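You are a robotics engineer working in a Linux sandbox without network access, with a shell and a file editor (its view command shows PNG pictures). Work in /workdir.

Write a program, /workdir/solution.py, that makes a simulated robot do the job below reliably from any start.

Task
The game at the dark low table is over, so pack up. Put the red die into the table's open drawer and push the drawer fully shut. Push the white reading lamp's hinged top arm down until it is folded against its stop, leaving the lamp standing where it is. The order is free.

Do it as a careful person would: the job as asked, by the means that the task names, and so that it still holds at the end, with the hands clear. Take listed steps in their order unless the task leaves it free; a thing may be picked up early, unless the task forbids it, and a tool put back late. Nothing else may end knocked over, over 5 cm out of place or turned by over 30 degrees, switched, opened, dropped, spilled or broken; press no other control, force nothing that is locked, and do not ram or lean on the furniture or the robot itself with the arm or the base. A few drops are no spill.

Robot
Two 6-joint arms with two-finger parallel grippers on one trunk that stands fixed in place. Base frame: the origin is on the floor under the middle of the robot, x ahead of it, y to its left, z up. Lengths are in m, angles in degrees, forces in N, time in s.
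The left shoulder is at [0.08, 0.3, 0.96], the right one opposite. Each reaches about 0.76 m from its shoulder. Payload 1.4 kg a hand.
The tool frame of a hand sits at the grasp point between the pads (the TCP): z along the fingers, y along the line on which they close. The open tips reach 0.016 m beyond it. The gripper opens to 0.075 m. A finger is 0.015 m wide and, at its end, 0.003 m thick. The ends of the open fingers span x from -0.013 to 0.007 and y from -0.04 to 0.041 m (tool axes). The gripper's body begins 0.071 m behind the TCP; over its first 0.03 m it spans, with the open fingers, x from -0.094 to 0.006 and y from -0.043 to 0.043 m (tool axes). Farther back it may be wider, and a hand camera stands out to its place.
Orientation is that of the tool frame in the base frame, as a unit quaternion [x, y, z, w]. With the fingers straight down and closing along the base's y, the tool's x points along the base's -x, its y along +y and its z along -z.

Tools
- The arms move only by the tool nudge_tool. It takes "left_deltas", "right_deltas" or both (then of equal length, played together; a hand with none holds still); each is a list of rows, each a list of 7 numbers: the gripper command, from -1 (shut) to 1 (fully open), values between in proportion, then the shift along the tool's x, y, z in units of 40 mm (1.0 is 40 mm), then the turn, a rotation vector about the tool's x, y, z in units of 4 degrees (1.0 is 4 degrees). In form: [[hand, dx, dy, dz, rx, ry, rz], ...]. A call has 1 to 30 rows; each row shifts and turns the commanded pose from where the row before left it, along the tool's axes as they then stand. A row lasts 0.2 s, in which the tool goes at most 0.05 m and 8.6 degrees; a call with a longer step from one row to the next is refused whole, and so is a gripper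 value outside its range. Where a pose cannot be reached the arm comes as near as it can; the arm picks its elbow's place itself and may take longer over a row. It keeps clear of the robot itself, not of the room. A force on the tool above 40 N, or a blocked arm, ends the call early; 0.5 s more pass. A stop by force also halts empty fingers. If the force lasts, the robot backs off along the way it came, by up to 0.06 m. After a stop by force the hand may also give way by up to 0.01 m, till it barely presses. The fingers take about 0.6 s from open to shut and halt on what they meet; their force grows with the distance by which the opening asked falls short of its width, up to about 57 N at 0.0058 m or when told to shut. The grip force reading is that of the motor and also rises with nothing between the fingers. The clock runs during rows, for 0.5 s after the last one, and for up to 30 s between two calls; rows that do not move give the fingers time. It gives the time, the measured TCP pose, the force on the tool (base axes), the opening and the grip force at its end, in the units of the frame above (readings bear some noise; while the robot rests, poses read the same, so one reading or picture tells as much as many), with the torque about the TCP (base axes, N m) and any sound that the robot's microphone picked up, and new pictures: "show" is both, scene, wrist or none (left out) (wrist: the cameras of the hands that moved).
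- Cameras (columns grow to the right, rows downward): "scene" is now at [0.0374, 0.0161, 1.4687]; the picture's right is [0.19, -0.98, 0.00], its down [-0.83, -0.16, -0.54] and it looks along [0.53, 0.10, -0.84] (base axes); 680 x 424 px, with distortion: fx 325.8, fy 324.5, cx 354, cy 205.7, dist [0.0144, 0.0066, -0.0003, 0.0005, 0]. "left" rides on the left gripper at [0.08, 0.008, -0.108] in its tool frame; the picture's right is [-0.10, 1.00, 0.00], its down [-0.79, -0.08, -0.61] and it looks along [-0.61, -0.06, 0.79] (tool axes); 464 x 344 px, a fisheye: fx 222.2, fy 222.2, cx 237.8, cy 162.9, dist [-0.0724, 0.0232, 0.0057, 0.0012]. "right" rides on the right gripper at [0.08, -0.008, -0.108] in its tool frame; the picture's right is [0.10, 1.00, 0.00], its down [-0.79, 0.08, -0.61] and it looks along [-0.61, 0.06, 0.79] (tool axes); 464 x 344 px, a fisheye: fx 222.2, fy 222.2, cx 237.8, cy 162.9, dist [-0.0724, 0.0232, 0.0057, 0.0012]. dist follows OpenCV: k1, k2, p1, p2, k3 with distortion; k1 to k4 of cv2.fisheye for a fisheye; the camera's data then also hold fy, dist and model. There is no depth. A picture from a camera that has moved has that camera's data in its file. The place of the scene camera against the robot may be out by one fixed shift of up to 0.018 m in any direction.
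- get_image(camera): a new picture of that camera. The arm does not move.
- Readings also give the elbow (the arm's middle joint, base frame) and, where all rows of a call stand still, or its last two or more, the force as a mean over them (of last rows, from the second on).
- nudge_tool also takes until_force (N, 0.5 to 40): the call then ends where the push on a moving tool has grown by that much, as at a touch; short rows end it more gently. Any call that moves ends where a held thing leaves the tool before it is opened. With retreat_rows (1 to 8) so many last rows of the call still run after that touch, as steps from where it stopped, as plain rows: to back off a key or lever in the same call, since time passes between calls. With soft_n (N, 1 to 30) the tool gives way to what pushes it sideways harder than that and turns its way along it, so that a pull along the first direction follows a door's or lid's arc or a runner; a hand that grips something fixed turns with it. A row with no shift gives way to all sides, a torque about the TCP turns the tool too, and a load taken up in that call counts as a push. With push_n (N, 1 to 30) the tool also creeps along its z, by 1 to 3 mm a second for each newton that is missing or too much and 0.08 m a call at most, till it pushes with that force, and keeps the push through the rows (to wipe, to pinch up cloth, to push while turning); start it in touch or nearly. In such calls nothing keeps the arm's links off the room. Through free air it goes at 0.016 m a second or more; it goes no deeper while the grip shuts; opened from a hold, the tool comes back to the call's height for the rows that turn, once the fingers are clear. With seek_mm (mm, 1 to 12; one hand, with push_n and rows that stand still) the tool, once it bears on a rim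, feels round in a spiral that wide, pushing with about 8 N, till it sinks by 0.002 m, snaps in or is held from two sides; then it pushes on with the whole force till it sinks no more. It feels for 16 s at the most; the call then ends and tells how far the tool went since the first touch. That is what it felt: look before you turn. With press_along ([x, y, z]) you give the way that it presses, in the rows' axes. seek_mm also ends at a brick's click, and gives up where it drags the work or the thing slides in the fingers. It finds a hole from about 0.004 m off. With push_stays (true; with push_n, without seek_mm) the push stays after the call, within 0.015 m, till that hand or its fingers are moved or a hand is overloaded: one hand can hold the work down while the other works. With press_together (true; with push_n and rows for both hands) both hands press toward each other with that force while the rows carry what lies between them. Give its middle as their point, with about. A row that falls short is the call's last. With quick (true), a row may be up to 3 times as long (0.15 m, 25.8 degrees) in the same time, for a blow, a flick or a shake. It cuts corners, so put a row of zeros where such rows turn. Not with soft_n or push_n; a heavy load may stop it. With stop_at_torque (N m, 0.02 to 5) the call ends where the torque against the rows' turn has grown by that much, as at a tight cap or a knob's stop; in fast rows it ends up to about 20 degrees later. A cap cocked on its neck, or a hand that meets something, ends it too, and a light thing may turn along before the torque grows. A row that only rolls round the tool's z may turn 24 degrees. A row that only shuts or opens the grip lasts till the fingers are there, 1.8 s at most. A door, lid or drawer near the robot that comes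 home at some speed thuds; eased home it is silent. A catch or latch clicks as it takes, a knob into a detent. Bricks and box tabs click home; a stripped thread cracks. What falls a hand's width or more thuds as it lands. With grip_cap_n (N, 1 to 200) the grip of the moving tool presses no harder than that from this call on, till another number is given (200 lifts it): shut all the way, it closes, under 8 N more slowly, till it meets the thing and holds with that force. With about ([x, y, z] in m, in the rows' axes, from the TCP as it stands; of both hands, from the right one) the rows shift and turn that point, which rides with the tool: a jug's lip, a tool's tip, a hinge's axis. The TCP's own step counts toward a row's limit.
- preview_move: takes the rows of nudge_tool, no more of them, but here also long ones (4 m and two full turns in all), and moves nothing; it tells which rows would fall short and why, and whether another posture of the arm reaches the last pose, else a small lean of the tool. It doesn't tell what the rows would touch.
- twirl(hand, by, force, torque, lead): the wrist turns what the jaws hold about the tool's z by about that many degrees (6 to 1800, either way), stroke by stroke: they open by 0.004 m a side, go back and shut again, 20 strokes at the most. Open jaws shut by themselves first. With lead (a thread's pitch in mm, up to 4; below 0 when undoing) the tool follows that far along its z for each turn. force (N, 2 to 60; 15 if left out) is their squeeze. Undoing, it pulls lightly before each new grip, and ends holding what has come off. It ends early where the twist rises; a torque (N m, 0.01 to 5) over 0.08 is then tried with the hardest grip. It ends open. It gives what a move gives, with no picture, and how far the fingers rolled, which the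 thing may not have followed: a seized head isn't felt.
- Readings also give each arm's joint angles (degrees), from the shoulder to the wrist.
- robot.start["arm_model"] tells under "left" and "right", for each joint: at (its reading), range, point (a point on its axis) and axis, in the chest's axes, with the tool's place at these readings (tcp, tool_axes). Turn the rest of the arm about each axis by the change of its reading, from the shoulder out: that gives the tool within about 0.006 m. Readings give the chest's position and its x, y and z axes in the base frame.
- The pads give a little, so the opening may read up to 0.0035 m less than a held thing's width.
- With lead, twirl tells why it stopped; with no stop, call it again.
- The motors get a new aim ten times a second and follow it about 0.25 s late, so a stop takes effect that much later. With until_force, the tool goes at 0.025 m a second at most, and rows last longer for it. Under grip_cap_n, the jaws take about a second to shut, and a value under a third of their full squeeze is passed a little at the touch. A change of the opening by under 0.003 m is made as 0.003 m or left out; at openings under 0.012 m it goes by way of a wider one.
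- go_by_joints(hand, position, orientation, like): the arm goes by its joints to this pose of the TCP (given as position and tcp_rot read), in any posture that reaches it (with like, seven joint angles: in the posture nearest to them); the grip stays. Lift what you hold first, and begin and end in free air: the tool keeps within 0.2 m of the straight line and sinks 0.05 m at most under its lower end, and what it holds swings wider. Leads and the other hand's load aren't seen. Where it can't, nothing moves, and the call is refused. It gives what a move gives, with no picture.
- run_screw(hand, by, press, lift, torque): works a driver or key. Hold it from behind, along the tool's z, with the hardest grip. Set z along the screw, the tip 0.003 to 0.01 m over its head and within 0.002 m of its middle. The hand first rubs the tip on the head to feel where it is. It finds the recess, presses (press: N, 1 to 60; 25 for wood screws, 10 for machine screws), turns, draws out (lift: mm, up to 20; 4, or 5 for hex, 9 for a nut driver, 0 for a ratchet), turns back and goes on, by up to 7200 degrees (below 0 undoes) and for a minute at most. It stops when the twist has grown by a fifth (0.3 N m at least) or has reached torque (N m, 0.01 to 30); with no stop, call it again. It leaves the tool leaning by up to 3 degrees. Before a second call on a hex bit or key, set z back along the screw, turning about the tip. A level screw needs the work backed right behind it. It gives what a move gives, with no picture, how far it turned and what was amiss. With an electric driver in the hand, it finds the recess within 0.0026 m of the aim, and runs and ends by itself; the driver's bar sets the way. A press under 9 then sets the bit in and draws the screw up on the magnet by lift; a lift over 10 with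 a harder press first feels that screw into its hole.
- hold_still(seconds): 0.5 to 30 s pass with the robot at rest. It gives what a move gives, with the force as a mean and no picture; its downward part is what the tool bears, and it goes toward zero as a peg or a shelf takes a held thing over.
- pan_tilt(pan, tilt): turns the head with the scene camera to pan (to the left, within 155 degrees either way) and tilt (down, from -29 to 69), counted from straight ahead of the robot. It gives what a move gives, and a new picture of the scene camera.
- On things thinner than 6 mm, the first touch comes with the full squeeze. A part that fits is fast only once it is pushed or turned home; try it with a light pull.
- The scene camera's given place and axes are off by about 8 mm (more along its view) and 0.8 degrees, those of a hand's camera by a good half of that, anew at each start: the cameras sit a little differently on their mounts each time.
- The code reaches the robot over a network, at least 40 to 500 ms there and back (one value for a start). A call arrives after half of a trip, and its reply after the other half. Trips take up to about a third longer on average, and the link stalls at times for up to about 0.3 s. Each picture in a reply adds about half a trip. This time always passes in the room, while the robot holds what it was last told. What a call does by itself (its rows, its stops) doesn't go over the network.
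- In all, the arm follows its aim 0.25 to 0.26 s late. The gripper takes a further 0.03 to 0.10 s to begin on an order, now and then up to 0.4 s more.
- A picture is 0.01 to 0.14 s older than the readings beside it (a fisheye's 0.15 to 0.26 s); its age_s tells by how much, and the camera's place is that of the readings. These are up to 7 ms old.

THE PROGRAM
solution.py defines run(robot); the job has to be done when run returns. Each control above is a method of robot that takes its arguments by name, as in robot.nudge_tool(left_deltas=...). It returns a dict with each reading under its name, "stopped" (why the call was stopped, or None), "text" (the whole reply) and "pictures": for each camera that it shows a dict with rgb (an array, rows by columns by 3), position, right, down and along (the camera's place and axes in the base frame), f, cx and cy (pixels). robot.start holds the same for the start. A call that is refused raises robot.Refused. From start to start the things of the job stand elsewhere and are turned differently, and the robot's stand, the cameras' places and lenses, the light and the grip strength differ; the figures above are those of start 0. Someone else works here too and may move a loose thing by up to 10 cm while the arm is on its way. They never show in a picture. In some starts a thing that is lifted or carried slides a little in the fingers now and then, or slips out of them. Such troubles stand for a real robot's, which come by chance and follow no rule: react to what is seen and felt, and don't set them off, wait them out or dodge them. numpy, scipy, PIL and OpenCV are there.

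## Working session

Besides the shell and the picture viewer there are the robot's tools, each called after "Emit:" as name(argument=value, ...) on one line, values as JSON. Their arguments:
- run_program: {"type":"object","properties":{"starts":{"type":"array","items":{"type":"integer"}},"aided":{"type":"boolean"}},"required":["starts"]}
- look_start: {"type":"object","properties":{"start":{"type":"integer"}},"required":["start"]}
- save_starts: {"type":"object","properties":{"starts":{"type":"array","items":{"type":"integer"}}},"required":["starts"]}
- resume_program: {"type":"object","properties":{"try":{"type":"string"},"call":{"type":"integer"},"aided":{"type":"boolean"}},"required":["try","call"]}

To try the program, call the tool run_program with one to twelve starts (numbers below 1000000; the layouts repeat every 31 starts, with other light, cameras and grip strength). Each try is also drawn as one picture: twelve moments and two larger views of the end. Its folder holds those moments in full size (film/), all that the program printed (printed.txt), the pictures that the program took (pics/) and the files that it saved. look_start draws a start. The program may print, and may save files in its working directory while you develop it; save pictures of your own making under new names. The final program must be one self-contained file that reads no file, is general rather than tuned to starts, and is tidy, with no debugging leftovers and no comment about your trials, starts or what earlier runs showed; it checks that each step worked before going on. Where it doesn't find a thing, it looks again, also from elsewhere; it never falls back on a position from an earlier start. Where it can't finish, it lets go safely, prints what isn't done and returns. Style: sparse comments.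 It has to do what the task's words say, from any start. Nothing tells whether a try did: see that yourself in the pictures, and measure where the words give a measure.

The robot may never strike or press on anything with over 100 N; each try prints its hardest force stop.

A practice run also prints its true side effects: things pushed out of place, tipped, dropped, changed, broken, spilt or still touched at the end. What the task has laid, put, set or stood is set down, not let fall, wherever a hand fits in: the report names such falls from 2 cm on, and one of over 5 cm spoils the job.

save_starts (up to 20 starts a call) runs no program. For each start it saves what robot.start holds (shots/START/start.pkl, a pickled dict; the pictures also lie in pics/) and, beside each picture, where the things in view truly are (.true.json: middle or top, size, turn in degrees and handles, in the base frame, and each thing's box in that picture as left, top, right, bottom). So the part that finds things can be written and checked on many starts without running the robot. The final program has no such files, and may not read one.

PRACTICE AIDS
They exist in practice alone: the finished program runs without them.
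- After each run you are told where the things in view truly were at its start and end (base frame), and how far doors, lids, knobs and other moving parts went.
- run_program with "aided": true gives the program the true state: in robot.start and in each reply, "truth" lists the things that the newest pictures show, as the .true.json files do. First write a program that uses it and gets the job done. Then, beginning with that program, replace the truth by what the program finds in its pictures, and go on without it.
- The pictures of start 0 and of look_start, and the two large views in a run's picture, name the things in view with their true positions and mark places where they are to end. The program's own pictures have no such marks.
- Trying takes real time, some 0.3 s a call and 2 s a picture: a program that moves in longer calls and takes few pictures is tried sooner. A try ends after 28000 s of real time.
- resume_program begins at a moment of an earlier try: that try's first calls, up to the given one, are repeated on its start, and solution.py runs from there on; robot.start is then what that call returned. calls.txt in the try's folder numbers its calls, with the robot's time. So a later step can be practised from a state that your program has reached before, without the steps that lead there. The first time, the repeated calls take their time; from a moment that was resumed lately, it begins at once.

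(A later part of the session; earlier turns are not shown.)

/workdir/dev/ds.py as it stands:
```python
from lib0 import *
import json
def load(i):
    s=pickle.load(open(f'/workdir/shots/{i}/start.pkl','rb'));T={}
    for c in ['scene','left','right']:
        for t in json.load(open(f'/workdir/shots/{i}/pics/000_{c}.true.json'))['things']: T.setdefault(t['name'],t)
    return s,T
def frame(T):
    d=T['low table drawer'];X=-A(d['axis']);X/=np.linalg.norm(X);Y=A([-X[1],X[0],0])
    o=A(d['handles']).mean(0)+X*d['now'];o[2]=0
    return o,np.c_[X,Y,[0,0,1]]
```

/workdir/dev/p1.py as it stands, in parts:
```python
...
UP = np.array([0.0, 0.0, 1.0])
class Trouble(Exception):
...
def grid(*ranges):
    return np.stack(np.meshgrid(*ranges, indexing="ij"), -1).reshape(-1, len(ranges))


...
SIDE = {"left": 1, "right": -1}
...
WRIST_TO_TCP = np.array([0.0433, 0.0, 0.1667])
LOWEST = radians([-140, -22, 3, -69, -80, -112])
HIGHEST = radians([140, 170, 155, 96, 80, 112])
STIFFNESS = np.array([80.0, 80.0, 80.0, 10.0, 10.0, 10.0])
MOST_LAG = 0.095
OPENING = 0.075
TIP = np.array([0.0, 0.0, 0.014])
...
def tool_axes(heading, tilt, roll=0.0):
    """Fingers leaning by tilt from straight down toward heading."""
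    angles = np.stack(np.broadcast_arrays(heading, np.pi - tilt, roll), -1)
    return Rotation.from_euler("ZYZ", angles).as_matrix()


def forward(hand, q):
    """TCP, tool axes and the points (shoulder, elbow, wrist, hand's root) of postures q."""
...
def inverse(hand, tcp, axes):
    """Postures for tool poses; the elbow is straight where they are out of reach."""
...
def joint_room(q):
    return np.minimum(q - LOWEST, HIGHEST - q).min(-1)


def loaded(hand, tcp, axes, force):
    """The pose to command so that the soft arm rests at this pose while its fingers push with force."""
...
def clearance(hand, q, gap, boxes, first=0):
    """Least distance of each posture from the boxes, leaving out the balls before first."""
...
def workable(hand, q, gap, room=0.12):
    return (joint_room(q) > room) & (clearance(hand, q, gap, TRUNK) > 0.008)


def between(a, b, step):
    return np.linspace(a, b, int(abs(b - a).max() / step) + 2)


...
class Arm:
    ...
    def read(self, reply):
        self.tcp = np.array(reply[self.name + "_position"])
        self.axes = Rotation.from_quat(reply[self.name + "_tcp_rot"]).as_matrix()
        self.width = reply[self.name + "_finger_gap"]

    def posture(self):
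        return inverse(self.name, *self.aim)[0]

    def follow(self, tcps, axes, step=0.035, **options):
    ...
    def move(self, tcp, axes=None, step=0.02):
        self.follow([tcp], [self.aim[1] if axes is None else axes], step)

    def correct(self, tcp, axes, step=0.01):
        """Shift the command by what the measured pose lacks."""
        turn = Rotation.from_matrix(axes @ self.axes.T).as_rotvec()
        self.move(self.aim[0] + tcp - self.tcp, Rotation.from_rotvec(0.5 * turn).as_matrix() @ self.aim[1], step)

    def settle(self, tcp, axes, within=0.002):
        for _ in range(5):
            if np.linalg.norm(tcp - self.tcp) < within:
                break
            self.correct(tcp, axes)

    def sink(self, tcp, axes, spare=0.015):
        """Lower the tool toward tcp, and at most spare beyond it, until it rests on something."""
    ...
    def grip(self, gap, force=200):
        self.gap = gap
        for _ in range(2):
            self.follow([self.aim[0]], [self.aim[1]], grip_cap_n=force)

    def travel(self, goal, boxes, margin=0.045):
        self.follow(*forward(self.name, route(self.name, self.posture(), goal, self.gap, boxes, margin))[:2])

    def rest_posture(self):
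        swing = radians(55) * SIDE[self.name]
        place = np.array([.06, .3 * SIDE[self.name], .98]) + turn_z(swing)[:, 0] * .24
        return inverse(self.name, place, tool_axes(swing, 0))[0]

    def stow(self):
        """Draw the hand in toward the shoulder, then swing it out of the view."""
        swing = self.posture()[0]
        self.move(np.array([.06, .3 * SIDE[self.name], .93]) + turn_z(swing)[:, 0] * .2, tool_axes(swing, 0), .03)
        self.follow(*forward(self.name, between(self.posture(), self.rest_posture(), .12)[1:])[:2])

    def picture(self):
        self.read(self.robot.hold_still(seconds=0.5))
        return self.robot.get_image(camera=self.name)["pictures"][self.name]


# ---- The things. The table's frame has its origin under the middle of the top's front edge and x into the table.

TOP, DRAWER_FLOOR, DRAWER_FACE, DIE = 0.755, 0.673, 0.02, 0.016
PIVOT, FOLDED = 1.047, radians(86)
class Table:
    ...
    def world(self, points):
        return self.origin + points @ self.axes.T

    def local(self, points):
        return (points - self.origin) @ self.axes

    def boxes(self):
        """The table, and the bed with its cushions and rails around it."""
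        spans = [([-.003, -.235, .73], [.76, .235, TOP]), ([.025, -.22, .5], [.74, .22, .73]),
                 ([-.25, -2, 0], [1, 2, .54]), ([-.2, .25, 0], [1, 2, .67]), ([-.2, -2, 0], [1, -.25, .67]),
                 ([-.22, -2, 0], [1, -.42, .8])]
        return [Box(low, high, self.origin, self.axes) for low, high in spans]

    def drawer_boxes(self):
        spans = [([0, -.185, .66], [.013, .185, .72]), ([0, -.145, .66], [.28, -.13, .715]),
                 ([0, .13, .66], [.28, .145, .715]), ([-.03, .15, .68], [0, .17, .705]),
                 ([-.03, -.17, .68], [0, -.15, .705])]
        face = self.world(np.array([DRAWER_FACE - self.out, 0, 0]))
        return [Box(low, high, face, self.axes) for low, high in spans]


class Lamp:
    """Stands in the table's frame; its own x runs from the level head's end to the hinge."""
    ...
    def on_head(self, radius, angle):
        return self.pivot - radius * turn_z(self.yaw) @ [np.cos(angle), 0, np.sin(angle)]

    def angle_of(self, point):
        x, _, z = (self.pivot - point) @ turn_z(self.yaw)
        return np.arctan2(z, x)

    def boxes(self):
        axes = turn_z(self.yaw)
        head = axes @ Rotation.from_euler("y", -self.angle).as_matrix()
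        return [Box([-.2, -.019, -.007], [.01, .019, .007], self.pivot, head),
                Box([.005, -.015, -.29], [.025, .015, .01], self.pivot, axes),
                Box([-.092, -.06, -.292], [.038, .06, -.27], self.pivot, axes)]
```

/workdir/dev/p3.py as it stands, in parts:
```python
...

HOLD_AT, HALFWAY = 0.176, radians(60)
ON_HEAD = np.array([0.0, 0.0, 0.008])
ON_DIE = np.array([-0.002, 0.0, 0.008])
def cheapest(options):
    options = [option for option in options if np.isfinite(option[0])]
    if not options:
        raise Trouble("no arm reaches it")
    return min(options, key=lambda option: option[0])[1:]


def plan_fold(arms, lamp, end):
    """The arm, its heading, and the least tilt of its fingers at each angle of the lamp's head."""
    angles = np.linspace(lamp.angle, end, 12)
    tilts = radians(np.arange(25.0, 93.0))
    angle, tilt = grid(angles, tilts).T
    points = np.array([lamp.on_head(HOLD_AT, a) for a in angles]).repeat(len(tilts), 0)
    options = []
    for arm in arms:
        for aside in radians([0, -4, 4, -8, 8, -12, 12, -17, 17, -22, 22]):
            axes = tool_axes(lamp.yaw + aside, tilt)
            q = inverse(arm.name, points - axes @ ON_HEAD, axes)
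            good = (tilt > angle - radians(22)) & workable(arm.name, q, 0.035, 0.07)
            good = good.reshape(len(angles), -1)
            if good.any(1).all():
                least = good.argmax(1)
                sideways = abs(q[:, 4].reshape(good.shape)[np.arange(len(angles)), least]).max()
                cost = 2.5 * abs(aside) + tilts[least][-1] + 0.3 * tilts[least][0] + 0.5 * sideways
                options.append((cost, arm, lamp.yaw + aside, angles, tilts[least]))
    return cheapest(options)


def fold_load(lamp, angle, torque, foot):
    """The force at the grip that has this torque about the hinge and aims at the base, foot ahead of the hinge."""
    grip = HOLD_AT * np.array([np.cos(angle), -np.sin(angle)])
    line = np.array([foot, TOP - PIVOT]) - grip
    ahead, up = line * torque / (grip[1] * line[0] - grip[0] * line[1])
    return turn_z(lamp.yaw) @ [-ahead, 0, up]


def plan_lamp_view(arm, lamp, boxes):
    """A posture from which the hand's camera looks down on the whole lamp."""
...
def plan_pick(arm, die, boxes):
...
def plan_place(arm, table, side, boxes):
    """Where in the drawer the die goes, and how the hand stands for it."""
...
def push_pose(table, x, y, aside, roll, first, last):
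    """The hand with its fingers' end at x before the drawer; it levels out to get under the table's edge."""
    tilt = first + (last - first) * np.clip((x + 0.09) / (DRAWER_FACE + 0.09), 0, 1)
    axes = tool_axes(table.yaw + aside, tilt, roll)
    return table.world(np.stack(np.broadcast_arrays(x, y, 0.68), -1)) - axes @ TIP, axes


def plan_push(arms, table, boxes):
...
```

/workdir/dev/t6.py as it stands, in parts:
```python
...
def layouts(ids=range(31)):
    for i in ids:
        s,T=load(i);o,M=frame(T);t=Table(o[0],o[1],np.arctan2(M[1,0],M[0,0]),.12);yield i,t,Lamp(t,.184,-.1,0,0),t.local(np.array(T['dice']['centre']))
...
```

```bash
cd /workdir/dev; cat > p4.py <<'E'


# ---- The job

class Job(Eyes):
    def __init__(self, robot):
        super().__init__(robot)
        self.arms = [Arm(robot, name) for name in SIDE]
        self.busy = None
        self.hinge = 0.5

    def room(self):
        return self.table.boxes() + self.table.drawer_boxes() + self.lamp.boxes()

    def go(self, arm, goal):
        self.busy = arm
        arm.travel(goal, self.room())

    def withdraw(self):
        """Let go, draw the fingers back and put the arm to rest."""
        arm, self.busy = self.busy, None
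        if arm is None:
            return
        if arm.gap == 0 and arm.width > 0.008:
            arm.move(arm.tcp, arm.axes, 0.01)
            arm.grip(min(arm.width + 0.025, OPENING))
        ways = [arm.tcp + 0.05 * d / np.linalg.norm(d) for d in (-arm.axes[:, 2], UP - arm.axes[:, 2], UP)]
        q = inverse(arm.name, np.array(ways), arm.axes)
        room = np.minimum(clearance(arm.name, q, arm.gap, self.room()), 0.04) - [0, 0.005, 0.01]
        room[~workable(arm.name, q, arm.gap, 0.02)] = -1
        if room.max() > 0:
            arm.move(arm.aim[0] + ways[room.argmax()] - arm.tcp)
        arm.travel(arm.rest_posture(), self.room())

    def fold_stroke(self, beyond):
        """Hold the head by its sides and push it down, aiming the force at the base so that the lamp stands."""
        lamp = self.lamp
        end = HALFWAY if lamp.angle < HALFWAY - radians(15) else FOLDED
        arm = plan_fold(self.arms, lamp, end)[0]
        arm.gap = OPENING
        if not self.sighted:
            self.go(arm, plan_lamp_view(arm, lamp, self.room()))
            self.sight_lamp(arm)
        _, heading, angles, tilts = plan_fold([arm], lamp, end)

        def pose(angle):
            axes = tool_axes(heading, np.interp(angle, angles, tilts))
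            return lamp.on_head(HOLD_AT, angle) - axes @ ON_HEAD, axes

        def held():
            return lamp.angle_of(arm.tcp + arm.axes @ ON_HEAD)

        tcp, axes = pose(lamp.angle)
        self.go(arm, inverse(arm.name, tcp - 0.05 * axes[:, 2], axes)[0])
        arm.settle(tcp - 0.05 * axes[:, 2], axes, 0.005)
        arm.settle(tcp, axes)
        arm.grip(0, 18 if end < FOLDED else 30)
        if not 0.028 < arm.width < 0.044:
            self.sighted = False
            raise Trouble("the fingers missed the lamp's head")
        first = goal = held()
        last = first - lamp.angle + end + beyond * (end == FOLDED)
        torque = sliding = 0.7 * self.hinge
        for _ in range(60):
            now = held()
            torque = np.clip(torque + 3 * (goal - now), 0.2, 3.0)
            if now > goal - radians(1) > first:
                sliding = self.hinge = torque
            self.log_fold(arm, now - first + lamp.angle, torque, sliding)
            if now > last or torque >= 3.0 or (last - now < beyond + radians(5) and torque > sliding + 0.9):
                break
            goal = now + np.clip(last + radians(1) - now, radians(2), radians(4))
            aims = [loaded(arm.name, *pose(goal), fold_load(lamp, goal, torque, foot)) for foot in FEET]
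            lags = np.array([np.linalg.norm(aim[0] - arm.tcp) for aim in aims])
            arm.move(*aims[np.maximum(lags, MOST_LAG).argmin()], 0.01)
        arm.move(*loaded(arm.name, arm.tcp, arm.axes, -2.0 * UP), 0.012)
        arm.grip(OPENING)

    def fold_lamp(self, attempt):
        self.see_lamp()
        if self.lamp.angle > FOLDED - radians(1.5) and attempt > 0:
            return True
        self.fold_stroke(radians(1 + attempt))

    def pick(self, arm, axes):
        arm.gap = 0.05
        die = self.table.world(self.die)
        self.go(arm, inverse(arm.name, die + 0.07 * UP - axes @ ON_DIE, axes)[0])
        for rise in (0.07, 0.025):
            arm.settle(die + rise * UP - axes @ ON_DIE, axes, 0.004)
            die, expected = self.sight_die(arm, die), die
            if np.linalg.norm(die - expected) > 0.04:
                raise Trouble("the die has been moved")
        arm.settle(die + 0.02 * UP - axes @ ON_DIE, axes)
        for _ in range(3):
            arm.sink(die - axes @ ON_DIE, axes)
            die = self.sight_die(arm, die, resting=True)
            if np.linalg.norm((arm.tcp + arm.axes @ ON_DIE - die)[:2]) < 0.004:
                break
            arm.settle(die + 0.012 * UP - axes @ ON_DIE, axes)
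        arm.grip(0)
        arm.settle(np.r_[arm.tcp[:2], arm.tcp[2] + CARRY], axes, 0.004)

    def check_hold(self, arm):
        if not 0.011 < arm.width < 0.025:
            raise Trouble("the die is not in the fingers")

    def carry(self, arm, spot, axes):
        """Take the die low over the top to spot and set it down there."""
        self.check_hold(arm)
        x, y, _ = self.table.local(spot)
        edge = self.table.world(np.array([max(x, 0.025), y, TOP + DIE / 2 + CARRY])) - axes @ ON_DIE
        tcps, frames = plan_carry(arm, self.table, edge, axes, self.lamp.boxes())
        for tcp, frame in zip(tcps, frames):
            arm.correct(tcp, frame, 0.015)
            self.check_hold(arm)
        arm.settle(np.r_[(spot - axes @ ON_DIE)[:2], edge[2]], axes, 0.004)
        self.check_hold(arm)
        arm.sink(spot - axes @ ON_DIE, axes)
        arm.grip(0.035)
        arm.correct(arm.tcp + 0.04 * UP, axes)

    def put_die(self, attempt):
        self.see_die()
        if self.die[2] < TOP:
            return True
        die, lamp = self.table.world(self.die), self.lamp.boxes()
        side = self.free_side()
        picks = {arm: plan_pick(arm, die, lamp) for arm in self.arms}
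        places = {arm: plan_place(arm, self.table, side, self.room()) for arm in self.arms}
        arm = min(self.arms, key=lambda a: picks[a][0] + places[a][0])
        if np.isfinite(picks[arm][0] + places[arm][0]):
            _, spot, axes = places[arm]
            arm.gap = OPENING
            self.go(arm, inverse(arm.name, spot + 0.14 * UP - axes @ ON_DIE, axes)[0])
            spot = self.table.local(spot)
            self.sight_drawer(arm)
            spot = self.table.world(spot)
        else:
            arm = cheapest([(picks[a][0], a) for a in self.arms])[0]
            spot, axes = plan_relay(arm, self.arms, self.table, lamp)
        self.pick(arm, picks[arm][1])
        self.carry(arm, spot, axes)

    def shut_drawer(self, attempt):
        table = self.table
        if attempt:
            self.see_drawer()
            if self.home and table.out < 0.01:
                return True
        self.home = False
        arm, way = plan_push(self.arms, table, table.boxes() + self.lamp.boxes())
        arm.gap = 0
        ahead = table.axes[:, 0]
        goal = DRAWER_FACE - table.out - 0.03
        tcp, axes = push_pose(table, goal, *way)
        self.go(arm, inverse(arm.name, tcp, axes)[0])
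        arm.settle(tcp, axes, 0.003)
        bias, force, sliding, still = arm.aim[0] - tcp, 0.0, 0.0, 0
        bias -= ahead * (bias @ ahead)
        for _ in range(60):
            now = table.local(arm.tcp + arm.axes @ TIP)[0]
            astray = push_pose(table, now, *way)[0] - arm.tcp
            bias = np.clip(bias + 0.5 * astray, -0.025, 0.025)
            force = np.clip(force + 180 * (goal - now), 0, 45)
            still = still + 1 if goal - now > 0.007 else 0
            sliding = sliding if still else force
            self.log_push(arm, now, force, astray)
            near = now > DRAWER_FACE - 0.015
            if still > 2 and (force >= 45 or near and force > sliding + 12) or now > DRAWER_FACE + 0.025:
                self.home = near and still > 2
                break
            goal = now + 0.01
            aim = loaded(arm.name, *push_pose(table, goal, *way), force * ahead)
            if np.linalg.norm(aim[0] + bias - arm.tcp) > MOST_LAG:
                self.home = near and still > 2
                break
            arm.move(aim[0] + bias, aim[1], 0.008)
        table.out = max(DRAWER_FACE - now, 0.0)
        arm.move(*push_pose(table, now - 0.03, *way), 0.012)

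    def keep_at(self, step, attempts):
        """Repeat a step, which looks first and tells when it finds its work done."""
        for attempt in range(attempts):
            try:
                if step(attempt):
                    return True
            except (Trouble, self.robot.Refused) as trouble:
                print("Trying again:", trouble)
            self.withdraw()
        return False


def run(robot):
    job = Job(robot)
    for arm in job.arms:
        arm.stow()
    job.survey()
    print(job.keep_at(job.fold_lamp, 6), job.keep_at(job.put_die, 6), job.keep_at(job.shut_drawer, 4))
E
cat >> p3.py <<'E'


def plan_relay(arm, arms, table, boxes):
    """A place on the top that both hands reach."""
    spots = table.world(grid([0.04, 0.08], [0.03, 0.08, 0.13], [TOP + DIE / 2]))
    spot = cheapest([(sum(plan_pick(a, s, boxes)[0] for a in arms), s) for s in spots])[0]
    return spot, plan_pick(arm, spot, boxes)[1]


def plan_carry(arm, table, goal, axes, boxes):
    """Level steps to goal, straight or by way of the table's front."""
    turn = Rotation.from_matrix(axes @ arm.axes.T).as_rotvec()
    _, y, z = table.local(arm.tcp)
    options = []
    for detour, via in enumerate([(arm.tcp + goal) / 2, table.world(np.array([table.local(goal)[0], y, z]))]):
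        tcps = np.vstack([between(arm.tcp, via, 0.05)[1:], between(via, goal, 0.05)[1:]])
        for hurry in (1, 0.5, 2):
            share = np.linspace(0, 1, len(tcps) + 1)[1:, None] ** hurry
            frames = Rotation.from_rotvec(share * turn).as_matrix() @ arm.axes
            q = inverse(arm.name, tcps, frames)
            room = min(clearance(arm.name, q, DIE, boxes).min(), 0.03)
            if workable(arm.name, q, DIE, 0.03).all() and room > 0:
                options.append((0.003 * detour + 0.001 * (hurry != 1) - room, tcps, frames))
    return cheapest(options)
E
sed -i 's/^HOLD_AT, HALFWAY = 0.176, radians(60)/HOLD_AT, HALFWAY, CARRY = 0.176, radians(60), 0.018\nFEET = np.r_[np.arange(0.04, -0.06, -0.01), np.arange(-0.06, -0.3, -0.02)]/' p3.py
cat > aideyes.py <<'E'
import pickle
N=[0]
def things(r):
    return {x['name']:x for x in (r.get('truth') or [])}
class Eyes:
    def __init__(s,robot):
        s.robot=robot;s.T=things(robot.start);s.sighted=False;s.home=False;s.lines=[]
    def save(s,tag,r,arm=None):
        s.T.update(things(r));N[0]+=1
        pickle.dump(dict(tag=tag,pics=r['pictures'],truth=dict(s.T),fresh=list(things(r)),arm=arm and (arm.name,arm.tcp,arm.axes,arm.width)),open('k%03d_%s.pkl'%(N[0],tag),'wb'))
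    def scene(s,tag): s.save(tag,s.robot.get_image(camera='scene'))
    def wrist(s,tag,arm):
        arm.read(s.robot.hold_still(seconds=.5));s.save(tag,s.robot.get_image(camera=arm.name),arm)
    def survey(s):
        d=s.T['low table drawer'];X=-np.array(d['axis']);X/=np.linalg.norm(X);o=np.mean(d['handles'],0)+X*d['now']
        s.table=Table(o[0],o[1],np.arctan2(X[1],X[0]),.12);c=o+X*.12
        s.save('first',s.robot.pan_tilt(pan=0,tilt=46))
        for a in s.arms: s.wrist('rest',a)
        s.robot.pan_tilt(pan=float(np.degrees(np.arctan2(c[1],c[0]))),tilt=46)
    def see_lamp(s):
        s.scene('lamp');h=s.T['reading lamp head'];p=s.table.local(np.array(h['pivot']));ax=h['axis']
        s.lamp=Lamp(s.table,p[0],p[1],np.arctan2(-ax[0],ax[1])-s.table.yaw,-radians(h['now']))
        print('lamp',p.round(3),np.degrees(s.lamp.turn).round(),h['now'],'|',' '.join(s.lines[-5:]));s.lines=[]
    def sight_lamp(s,arm): s.wrist('wlamp',arm);s.sighted=True
    def see_die(s):
        s.scene('die');s.die=s.table.local(np.array(s.T['dice']['centre']));print('die',s.die.round(3))
    def sight_die(s,arm,die,resting=False):
        s.wrist('wdie'+'R'*resting,arm);d=np.array(s.T['dice']['centre'])
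        if resting: print('rest',((arm.tcp+arm.axes@ON_DIE-d)*1000).round(1))
        return d
    def sight_drawer(s,arm): s.wrist('wdrawer',arm)
    def see_drawer(s):
        s.scene('drawer');s.table.out=s.T['low table drawer']['now'];print('drawer',s.table.out,s.home,' '.join(s.lines[::3]+s.lines[-3:]));s.lines=[]
    def free_side(s): return -1
    def log_fold(s,arm,a,tq,sl):
        t=''
        if a>radians(78) and s.robot.start.get('x',1):
            s.scene('mid');h=s.T['reading lamp head'];t='(%.1f p%.0f)'%(-h['now'],1000*(s.table.local(np.array(h['pivot']))[0]-s.lamp.place[0]))
        s.lines.append('%.1f%s t%.1f r%.0f'%(np.degrees(a),t,tq,1000*np.linalg.norm(arm.tcp+arm.axes@ON_HEAD-s.lamp.pivot)))
    def log_push(s,arm,x,f,astray): s.lines.append('%.0f:%.0fN z%.0f'%(1000*x,f,-1000*astray[2]))
E
cat p1.py aideyes.py p3.py p4.py > ../solution.py
```

```text
(no output)
```

Emit:
run_program(starts=[8,0], aided=true)

```text
start 8: the program crashed; ended at 89 s after 70 calls; force stops 0; side effects: none; picture: runs/015_start8/film.png
truly, at the start (base frame, m): dice middle [0.585, -0.058, 0.763], turned -155.0 degrees; low table drawer middle [0.497, -0.152, 0.683], slid to 0.12 (shut 0.0, open 0.22); reading lamp head middle [0.569, -0.252, 1.047], turned to -0.0 degrees (shut -86.0, open 0.0); reading lamp key middle [0.592, -0.219, 0.776], slid to -0.0 (shut 0.0, open 0.001); coaster middle [0.48, -0.092, 0.676], turned -90.0 degrees; reading lamp middle [0.628, -0.252, 0.905], turned -90.0 degrees
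truly, at the end (base frame, m): dice middle [0.585, -0.058, 0.763], turned -155.0 degrees; low table drawer middle [0.497, -0.152, 0.683], slid to 0.12 (shut 0.0, open 0.22); reading lamp head middle [0.641, -0.254, 0.962], turned to -86.0 degrees (shut -86.0, open 0.0); reading lamp middle [0.621, -0.257, 0.905], turned -81.0 degrees; reading lamp key middle [0.58, -0.23, 0.776], slid to -0.0 (shut 0.0, open 0.001); coaster middle [0.48, -0.092, 0.676], turned -90.0 degrees; low table middle [0.849, -0.152, 0.632], turned -90.0 degrees
truly, parts that move: low table drawer slides from 0 (shut) to 220 (open) mm: 120 at the start, 120 to 120 on the way, 120 at the end; reading lamp head turns from -86 (shut) to 0 (open) degrees: -0 at the start, -86 to -0 on the way, -86 at the end; reading lamp key slides from 0 (shut) to 1 (open) mm: -0 at the start, -0 to -0 on the way, -0 at the end
lamp [ 0.185 -0.1    1.047] 0.0 -0.0 | 
lamp [ 0.176 -0.101  1.047] 9.0 -61.2 | 44.5 t2.0 r178 48.9 t2.0 r178 54.2 t1.9 r179 59.7 t1.8 r181 61.2 t1.9 r181
Traceback (most recent call last):
  File "solution.py", line 703, in run
    print(job.keep_at(job.fold_lamp, 6), job.keep_at(job.put_die, 6), job.keep_at(job.shut_drawer, 4))
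          ~~~~~~~~~~~^^^^^^^^^^^^^^^^^^
  File "solution.py", line 694, in keep_at
    self.withdraw()
    ~~~~~~~~~~~~~^^
  File "solution.py", line 537, in withdraw
    arm.travel(arm.rest_posture(), self.room())
    ~~~~~~~~~~^^^^^^^^^^^^^^^^^^^^^^^^^^^^^^^^^
  File "solution.py", line 243, in travel
    self.follow(*forward(self.name, route(self.name, self.posture(), goal, self.gap, boxes, margin))[:2])
                                    ~~~~~^^^^^^^^^^^^^^^^^^^^^^^^^^^^^^^^^^^^^^^^^^^^^^^^^^^^^^^^^^
  File "solution.py", line 173, in route
    raise Trouble("no free way for the arm")
<run_path>.Trouble: no free way for the arm

start 0: the program crashed; ended at 97 s after 66 calls; force stops 0; side effects: none; picture: runs/015_start0/film.png
truly, at the start (base frame, m): dice middle [0.554, 0.221, 0.763], turned 92.0 degrees; inside of the low table drawer top [0.624, -0.016, 0.673], turned -45.0 degrees; low table drawer middle [0.6, -0.039, 0.683], slid to 0.12 (shut 0.0, open 0.22); reading lamp head middle [0.722, -0.059, 1.047], turned to -0.0 degrees (shut -86.0, open 0.0); coaster middle [0.546, -0.008, 0.676], turned -45.0 degrees; cushion middle [0.543, 0.559, 0.564]; reading lamp key middle [0.716, -0.019, 0.776], slid to -0.0 (shut 0.0, open 0.001)
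truly, at the end (base frame, m): dice middle [0.554, 0.221, 0.763], turned 92.0 degrees; low table drawer middle [0.6, -0.039, 0.683], slid to 0.12 (shut 0.0, open 0.22); reading lamp head middle [0.776, -0.003, 0.962], turned to -83.3 degrees (shut -86.0, open 0.0); reading lamp middle [0.764, -0.014, 0.905], turned -48.0 degrees; reading lamp key middle [0.716, -0.014, 0.776], slid to -0.0 (shut 0.0, open 0.001); low table middle [0.849, 0.21, 0.632], turned -45.0 degrees; coaster middle [0.546, -0.008, 0.676], turned -45.0 degrees; bolster middle [1.085, -0.031, 0.582]
truly, parts that move: low table drawer slides from 0 (shut) to 220 (open) mm: 120 at the start, 120 to 120 on the way, 120 at the end; reading lamp head turns from -86 (shut) to 0 (open) degrees: -0 at the start, -83.3 to -0 on the way, -83.3 at the end; reading lamp key slides from 0 (shut) to 1 (open) mm: -0 at the start, -0 to -0 on the way, -0 at the end
lamp [ 0.184 -0.099  1.047] 0.0 -0.0 | 
lamp [ 0.185 -0.099  1.047] -2.0 -59.7 | 44.7 t1.4 r180 48.8 t1.4 r181 54.4 t1.3 r181 58.1 t1.3 r182 61.1 t1.3 r183
Trying again: stopped in row 6 (right hand): the arm was blocked; the commanded pose is now the measured one
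Traceback (most recent call last):
  File "solution.py", line 703, in run
    print(job.keep_at(job.fold_lamp, 6), job.keep_at(job.put_die, 6), job.keep_at(job.shut_drawer, 4))
          ~~~~~~~~~~~^^^^^^^^^^^^^^^^^^
  File "solution.py", line 694, in keep_at
    self.withdraw()
    ~~~~~~~~~~~~~^^
  File "solution.py", line 537, in withdraw
    arm.travel(arm.rest_posture(), self.room())
    ~~~~~~~~~~^^^^^^^^^^^^^^^^^^^^^^^^^^^^^^^^^
  File "solution.py", line 243, in travel
    self.follow(*forward(self.name, route(self.name, self.posture(), goal, self.gap, boxes, margin))[:2])
                                    ~~~~~^^^^^^^^^^^^^^^^^^^^^^^^^^^^^^^^^^^^^^^^^^^^^^^^^^^^^^^^^^
  File "solution.py", line 173, in route
    raise Trouble("no free way for the arm")
<run_path>.Trouble: no free way for the arm
```

```bash
cd /workdir; sed -n 25,48p runs/015_start8/calls.txt | cut -c1-220; tail -14 runs/015_start0/calls.txt | cut -c1-260
```

```text
25 34.2 s nudge_tool
26 35.2 s nudge_tool
27 36.1 s nudge_tool
28 37.0 s nudge_tool
29 37.9 s nudge_tool
30 38.8 s nudge_tool
31 39.7 s nudge_tool
32 40.8 s nudge_tool
33 41.8 s nudge_tool
34 42.9 s nudge_tool
35 44.0 s nudge_tool
36 45.1 s nudge_tool
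37 46.2 s nudge_tool
38 47.2 s nudge_tool
39 48.3 s nudge_tool
40 49.4 s nudge_tool
41 50.7 s nudge_tool
42 51.8 s nudge_tool
43 53.5 s nudge_tool
44 54.7 s nudge_tool
45 55.6 s nudge_tool
46 60.0 s nudge_tool
47 60.1 s get_image
48 64.7 s nudge_tool
53 79.0 s nudge_tool
54 81.5 s nudge_tool
55 82.3 s nudge_tool
56 85.2 s nudge_tool
57 86.4 s nudge_tool
58 87.5 s nudge_tool
59 88.6 s nudge_tool
60 89.7 s nudge_tool
61 91.3 s nudge_tool
62 91.4 s get_image
63 93.9 s nudge_tool
64 94.8 s nudge_tool
65 95.8 s nudge_tool
66 96.7 s nudge_tool
```

View /workdir/runs/015_start8/film.png

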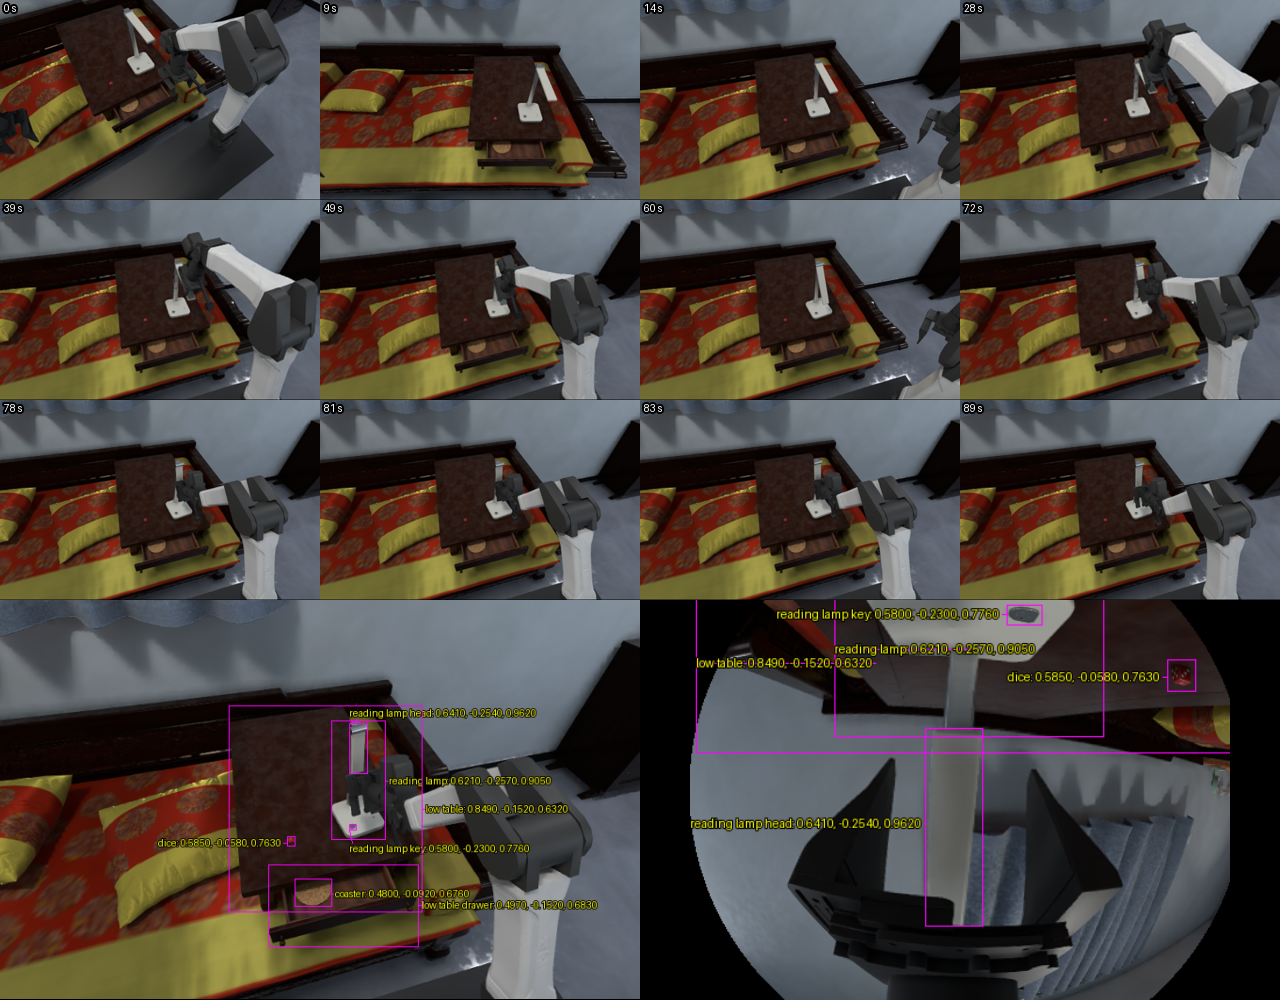

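```bash
cd /workdir/dev; python3 - <<'E'
s=open('p4.py').read()
s=s.replace('''            now = held()
            torque =''','''            now = held()
            lamp.angle += now - before
            before = now
            torque =''')
s=s.replace("first = goal = held()","first = before = goal = held()")
s=s.replace("self.log_fold(arm, now - first + lamp.angle, torque, sliding)","self.log_fold(arm, lamp.angle, torque, sliding)")
s=s.replace('''0.012)
        arm.grip(OPENING)
''','''0.012)
        self.log_stage('unloaded', arm)
        arm.grip(OPENING)
        self.log_stage('opened', arm)
''')
s=s.replace('''        arm.move(*loaded(arm.name, arm.tcp, arm.axes, -2.0''','''        self.log_stage('pushed', arm)
        arm.move(*loaded(arm.name, arm.tcp, arm.axes, -2.0''')
s=s.replace('''        if not 0.028 < arm.width''','''        self.log_stage('gripped', arm)
        if not 0.028 < arm.width''')
s=s.replace('''print("Trying again:", trouble)''','''print("Trying again:", trouble, self.where())''')
open('p4.py','w').write(s)
s=open('aideyes.py').read()
s+='''    def where(s):
        import traceback,sys
        return [(f.name,f.lineno) for f in traceback.extract_tb(sys.exc_info()[2])][1:4],s.lines[-6:]
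    def log_stage(s,tag,arm):
        if not STAGES: return
        s.scene('mid');h=s.T['reading lamp head'];ax=h['axis'];q=inverse(arm.name,arm.tcp,arm.axes)[0]
        print(' ',tag,h['now'],((s.table.local(np.array(h['pivot']))-s.lamp.place)*1000).round(),'yaw %.0f'%np.degrees(np.arctan2(-ax[0],ax[1])-s.table.yaw),'tcp',((arm.tcp-s.lamp.pivot)@s.table.axes*1000).round(),'q',np.degrees(q).round(),'dq',np.degrees(arm.posture()-q).round())
STAGES=True
'''
s=s.replace("s.lines.append('%.1f%s t%.1f r%.0f'%(np.degrees(a),t,tq,","s.lines.append('%.1f%s t%.1f L%.0f r%.0f'%(np.degrees(a),t,tq,1000*np.linalg.norm(arm.aim[0]-arm.tcp),")
open('aideyes.py','w').write(s)
E
cat p1.py aideyes.py p3.py p4.py > ../solution.py
```

```text
(no output)
```

Emit:
run_program(starts=[8,0], aided=true)

```text
start 8: the program ran to its end; ended at 225 s after 168 calls; force stops 0; side effects: none; picture: runs/016_start8/film.png
truly, at the start (base frame, m): dice middle [0.585, -0.058, 0.763], turned -155.0 degrees; low table drawer middle [0.497, -0.152, 0.683], slid to 0.12 (shut 0.0, open 0.22); reading lamp head middle [0.569, -0.252, 1.047], turned to -0.0 degrees (shut -86.0, open 0.0); reading lamp key middle [0.592, -0.219, 0.776], slid to -0.0 (shut 0.0, open 0.001); coaster middle [0.48, -0.092, 0.676], turned -90.0 degrees; reading lamp middle [0.628, -0.252, 0.905], turned -90.0 degrees
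truly, at the end (base frame, m): low table drawer middle [0.617, -0.152, 0.683], slid to 0.0 (shut 0.0, open 0.22); reading lamp head middle [0.647, -0.251, 0.962], turned to -86.0 degrees (shut -86.0, open 0.0)
truly, parts that move: low table drawer slides from 0 (shut) to 220 (open) mm: 120 at the start, -0 to 120 on the way, 0 at the end; reading lamp head turns from -86 (shut) to 0 (open) degrees: -0 at the start, -86 to -0 on the way, -86 at the end; reading lamp key slides from 0 (shut) to 1 (open) mm: -0 at the start, -0 to -0 on the way, -0 at the end
lamp [ 0.185 -0.1    1.047] 0.0 -0.0 | 
  gripped -0.0 [-1.  0.  0.] yaw -1 tcp [-179.    1.    6.] q [ 7. 68. 48. 85. -3.  6.] dq [-0. -0.  0. -0.  0. -0.]
  pushed -60.6 [-1.  0.  0.] yaw -1 tcp [ -93.   -2. -152.] q [ 6. 60. 77. 36. -4.  5.] dq [-0. -5.  2.  3.  0.  0.]
  unloaded -60.8 [-1.  0.  0.] yaw -1 tcp [ -92.   -1. -151.] q [ 6. 60. 77. 36. -4.  5.] dq [-0. -1.  0.  2.  0.  0.]
  opened -60.9 [-1.  0.  0.] yaw -1 tcp [ -96.   -2. -153.] q [ 6. 60. 77. 37. -4.  5.] dq [-0. -1.  0.  1.  0. -0.]
lamp [ 0.184 -0.1    1.047] -1.0 -60.9 | 43.8 t2.0 L28 r178 47.9 t2.0 L32 r178 52.8 t2.0 L37 r179 58.1 t1.9 L50 r180 60.5 t1.9 L66 r181
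  gripped -60.9 [-1.  1.  0.] yaw -2 tcp [ -87.    1. -146.] q [ 7. 61. 78. 33. -5.  6.] dq [-0. -1. -0.  0.  0.  0.]
  pushed -86.0 [17.  0.  1.] yaw -2 tcp [  -9.   -2. -174.] q [  6.  51.  87. -11.  -7.   3.] dq [-0. -5.  2.  7.  1.  0.]
  unloaded -86.0 [17.  0.  1.] yaw -2 tcp [  -8.   -2. -171.] q [  6.  51.  88. -11.  -7.   3.] dq [-0. -1.  0.  3.  0.  0.]
  opened -86.0 [-1.  1.  0.] yaw -2 tcp [ -13.   -2. -179.] q [  6.  51.  88. -10.  -7.   2.] dq [-0. -1.  0.  1.  0.  0.]
lamp [ 0.183 -0.099  1.047] -2.0 -86.0 | 77.0 t1.6 L89 r179 80.3(80.1 p-1) t1.6 L86 r179 83.7(83.4 p0) t1.6 L84 r179 86.9(86.0 p6) t1.7 L80 r179 88.7(86.0 p17) t1.7 L95 r177
die [0.115 0.094 0.763]
Trying again: the die has been moved ([('put_die', 660), ('pick', 611)], [])
die [0.051 0.059 0.763]
rest [-0.3  0.5  1.1]
die [-0.012 -0.037  0.681]
drawer 0.0 True -132:0N z1 -101:0N z0 -94:4N z-2 -64:4N z3 -33:4N z0 -1:4N z1 22:5N z-7 23:10N z-6 24:15N z-2 24:14N z-2 24:15N z-2 24:17N z-0
True True True

start 0: the program ran to its end; ended at 349 s after 233 calls; force stops 0; side effects: none; picture: runs/016_start0/film.png
truly, at the start (base frame, m): dice middle [0.554, 0.221, 0.763], turned 92.0 degrees; inside of the low table drawer top [0.624, -0.016, 0.673], turned -45.0 degrees; low table drawer middle [0.6, -0.039, 0.683], slid to 0.12 (shut 0.0, open 0.22); reading lamp head middle [0.722, -0.059, 1.047], turned to -0.0 degrees (shut -86.0, open 0.0); coaster middle [0.546, -0.008, 0.676], turned -45.0 degrees; cushion middle [0.543, 0.559, 0.564]; reading lamp key middle [0.716, -0.019, 0.776], slid to -0.0 (shut 0.0, open 0.001)
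truly, at the end (base frame, m): dice middle [0.739, 0.022, 0.681], turned 24.0 degrees; low table drawer middle [0.685, 0.046, 0.683], slid to 0.0 (shut 0.0, open 0.22); reading lamp head middle [0.765, -0.015, 0.965], turned to -74.1 degrees (shut -86.0, open 0.0)
truly, parts that move: low table drawer slides from 0 (shut) to 220 (open) mm: 120 at the start, -0 to 120 on the way, 0 at the end; reading lamp head turns from -86 (shut) to 0 (open) degrees: -0 at the start, -74.1 to -0 on the way, -74.1 at the end; reading lamp key slides from 0 (shut) to 1 (open) mm: -0 at the start, -0 to -0 on the way, -0 at the end
lamp [ 0.184 -0.099  1.047] 0.0 -0.0 | 
Trying again: out of the arm's reach ([('fold_lamp', 601), ('fold_stroke', 568), ('settle', 220)], [])
lamp [ 0.184 -0.099  1.047] 0.0 -0.0 | 
  gripped -0.0 [0. 0. 0.] yaw -0 tcp [-184.   -0.   18.] q [ 10.  35.   5.  67.  29. -21.] dq [-0. -2. -5.  3.  0. -0.]
  pushed -58.1 [0. 0. 0.] yaw -0 tcp [-103.    2. -139.] q [ 14.  19.  13.  41.  27. -18.] dq [ 1. -3.  4.  4. -2.  1.]
  unloaded -59.2 [0. 0. 0.] yaw -0 tcp [-101.    2. -138.] q [ 14.  19.  14.  40.  28. -18.] dq [ 0. -1. -0.  3. -1. -0.]
  opened -59.2 [0. 0. 0.] yaw -0 tcp [-110.    5. -159.] q [ 14.  18.  13.  43.  27. -18.] dq [ 0.  0.  0. -0. -0. -0.]
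lamp [ 0.184 -0.099  1.047] -0.0 -59.2 | 45.8 t1.3 L56 r171 49.2 t1.3 L61 r172 52.7 t1.4 L66 r172 57.7 t1.3 L73 r172 60.7 t1.3 L82 r173
Trying again: out of the arm's reach ([('fold_lamp', 601), ('fold_stroke', 568), ('settle', 220)], [])
lamp [ 0.184 -0.099  1.047] -0.0 -59.2 | 
Trying again: out of the arm's reach ([('fold_lamp', 601), ('fold_stroke', 568), ('settle', 220)], [])
lamp [ 0.184 -0.099  1.047] -0.0 -59.2 | 
  gripped -59.3 [-1. -1.  0.] yaw -0 tcp [ -97.    2. -141.] q [ 17.  17.   7.  44.  17. -11.] dq [-0. -3. -7.  3. -0. -0.]
Trying again: stopped in row 2 (right hand): the arm was blocked; the commanded pose is now the measured one ([('fold_lamp', 601), ('fold_stroke', 590), ('move', 209)], ['59.2 t0.9 L7 r171', '62.9 t0.9 L75 r175', '65.8 t1.0 L83 r175'])
lamp [ 0.183 -0.1    1.047] -0.0 -68.0 | 59.2 t0.9 L7 r171 62.9 t0.9 L75 r175 65.8 t1.0 L83 r175
  gripped -68.1 [0. 0. 0.] yaw -0 tcp [ -71.    2. -151.] q [17. 14.  9. 33. 17. -9.] dq [-0.  1.  1. -1.  0. -0.]
Trying again: stopped in row 2 (right hand): the arm was blocked; the commanded pose is now the measured one ([('fold_lamp', 601), ('fold_stroke', 590), ('move', 209)], ['68.0 t0.7 L5 r167', '71.3 t0.7 L79 r171'])
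die [0.177 0.217 0.763]
rest [-0.5 -0.1  1. ]
die [0.045 0.131 0.763]
rest [3.6 3.  7.8]
rest [0.6 0.5 6.7]
die [ 0.047 -0.055  0.681]
drawer 0.0 True 68.0 t0.7 L5 r167 -123:0N z3 -104:2N z-9 -103:8N z-5 -82:9N z12 -48:9N z3 -18:9N z2 14:8N z-0 19:13N z-11 19:13N z-11 19:15N z-11 20:16N z-9
False True True
```

```bash
cd /workdir/dev; python3 - <<'E'
s=open('p1.py').read()
s=s.replace("LOWEST = radians([-140, -22, 3,","LOWEST = radians([-140, -22, 8,").replace("MOST_LAG = 0.095","MOST_LAG = 0.089")
s=s.replace('''        self.follow([tcp], [self.aim[1] if axes is None else axes], step)
''','''        q = inverse(self.name, tcp, self.aim[1] if axes is None else axes)
        self.follow(*forward(self.name, np.clip(q, LOWEST, HIGHEST))[:2], step)
''')
s=s.replace('''        self.follow(*forward(self.name, between(self.posture(), self.rest_posture(), .12)[1:])[:2])
''','''        self.follow(*forward(self.name, between(self.posture(), self.rest_posture(), .12)[1:])[:2])
        self.restate()

    def restate(self):
        """Give the commanded pose outright, so that the rows that follow start from a known one."""
        tcp, axes = self.aim
        self.read(self.robot.go_by_joints(hand=self.name, position=tcp.tolist(), like=self.joints,
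                                          orientation=Rotation.from_matrix(axes).as_quat().tolist()))
''')
s=s.replace('''        self.width = reply[self.name + "_finger_gap"]
''','''        self.width = reply[self.name + "_finger_gap"]
        self.joints = list(reply[self.name + "_joint angles"])
''')
open('p1.py','w').write(s)
s=open('p3.py').read()
s=s.replace('''workable(arm.name, q, 0.035, 0.07)
            good = good.reshape(len(angles), -1)
            if good.any(1).all():
                least = good.argmax(1)
                sideways = abs(q[:, 4].reshape(good.shape)[np.arange(len(angles)), least]).max()
                cost = 2.5 * abs(aside) + tilts[least][-1] + 0.3 * tilts[least][0] + 0.5 * sideways
                options.append((cost, arm, lamp.yaw + aside, angles, tilts[least]))
''','''workable(arm.name, q, 0.035, 0.03)
            cost = tilt + 1.2 * np.maximum(radians(24) - q[:, 2], 0) + 0.5 * abs(q[:, 4])
            cost += 5 * np.maximum(0.12 - joint_room(q), 0)
            cost = np.where(good, cost, np.inf).reshape(len(angles), -1)
            total = 2.5 * abs(aside) + cost[-1].min() + 0.4 * cost.min(1).mean()
            options.append((total, arm, lamp.yaw + aside, angles, tilts[cost.argmin(1)]))
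''')
s=s.replace("np.broadcast_arrays(x, y, 0.68)","np.broadcast_arrays(x, y, 0.683)")
open('p3.py','w').write(s)
s=open('p4.py').read()
s=s.replace('''        arm.travel(arm.rest_posture(), self.room())
''','''        arm.travel(arm.rest_posture(), self.room())
        arm.restate()
''')
s=s.replace("arm.move(*loaded(arm.name, arm.tcp, arm.axes, -2.0 * UP), 0.012)","arm.move(arm.tcp, arm.axes, 0.012)")
open('p4.py','w').write(s)
E
cat > t8.py <<'E'
exec(open('p1.py').read()+open('p3.py').read())
from t6 import layouts
class A_:
    def __init__(s,n): s.name=n
arms=[A_('left'),A_('right')];D=lambda a:np.degrees(a).round()
for i,t,l,d in layouts([0,1,6,7,8,10,15,18,21,22,26,27]):
    out=''
    for a0,a1 in ((0,HALFWAY),(HALFWAY,FOLDED)):
        l.angle=a0;arm,hd,an,ti=plan_fold(arms,l,a1);R=tool_axes(hd,ti);q=inverse(arm.name,np.array([l.on_head(HOLD_AT,a) for a in an])-R@ON_HEAD,R)
        out+='%s %d t%s b%s '%(arm.name,D(hd-l.yaw),D(ti[[0,4,8,-1]]),D(q[[0,8,-1],2]))
    print(i,out)
E
python3 t8.py; cat p1.py aideyes.py p3.py p4.py > ../solution.py
```

```text
0 right 0 t[60. 54. 56. 64.] b[26. 24. 25.] right -12 t[60. 66. 76. 88.] b[26. 23. 18.] 
1 right 0 t[49. 43. 44. 51.] b[27. 23. 25.] right 0 t[51. 57. 64. 72.] b[25. 24. 25.] 
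6 right 0 t[40. 25. 25. 38.] b[39. 45. 60.] right 0 t[38. 48. 57. 65.] b[60. 74. 79.] 
7 right 0 t[54. 49. 52. 59.] b[25. 27. 24.] right -4 t[59. 66. 77. 89.] b[26. 25. 15.] 
8 right 0 t[25. 25. 25. 38.] b[48. 64. 78.] right 0 t[38. 48. 57. 65.] b[78. 89. 91.] 
10 left 0 t[40. 34. 36. 42.] b[25. 25. 25.] left 0 t[42. 48. 57. 65.] b[25. 35. 38.] 
15 right 0 t[36. 25. 25. 38.] b[ 75.  92. 103.] right 0 t[38. 48. 57. 65.] b[103. 115. 119.] 
18 right 0 t[45. 38. 39. 45.] b[25. 24. 25.] right 0 t[45. 50. 57. 65.] b[25. 27. 33.] 
21 left 0 t[43. 37. 39. 45.] b[27. 27. 27.] left 0 t[45. 50. 57. 65.] b[27. 26. 30.] 
22 right 0 t[61. 54. 54. 59.] b[25. 24. 23.] right -4 t[57. 62. 69. 76.] b[25. 24. 23.] 
26 right 0 t[25. 25. 25. 38.] b[65. 81. 93.] right 0 t[38. 48. 57. 65.] b[ 93. 104. 106.] 
27 right 0 t[28. 25. 25. 38.] b[57. 75. 87.] right 0 t[38. 48. 57. 65.] b[ 87.  99. 102.] 
```

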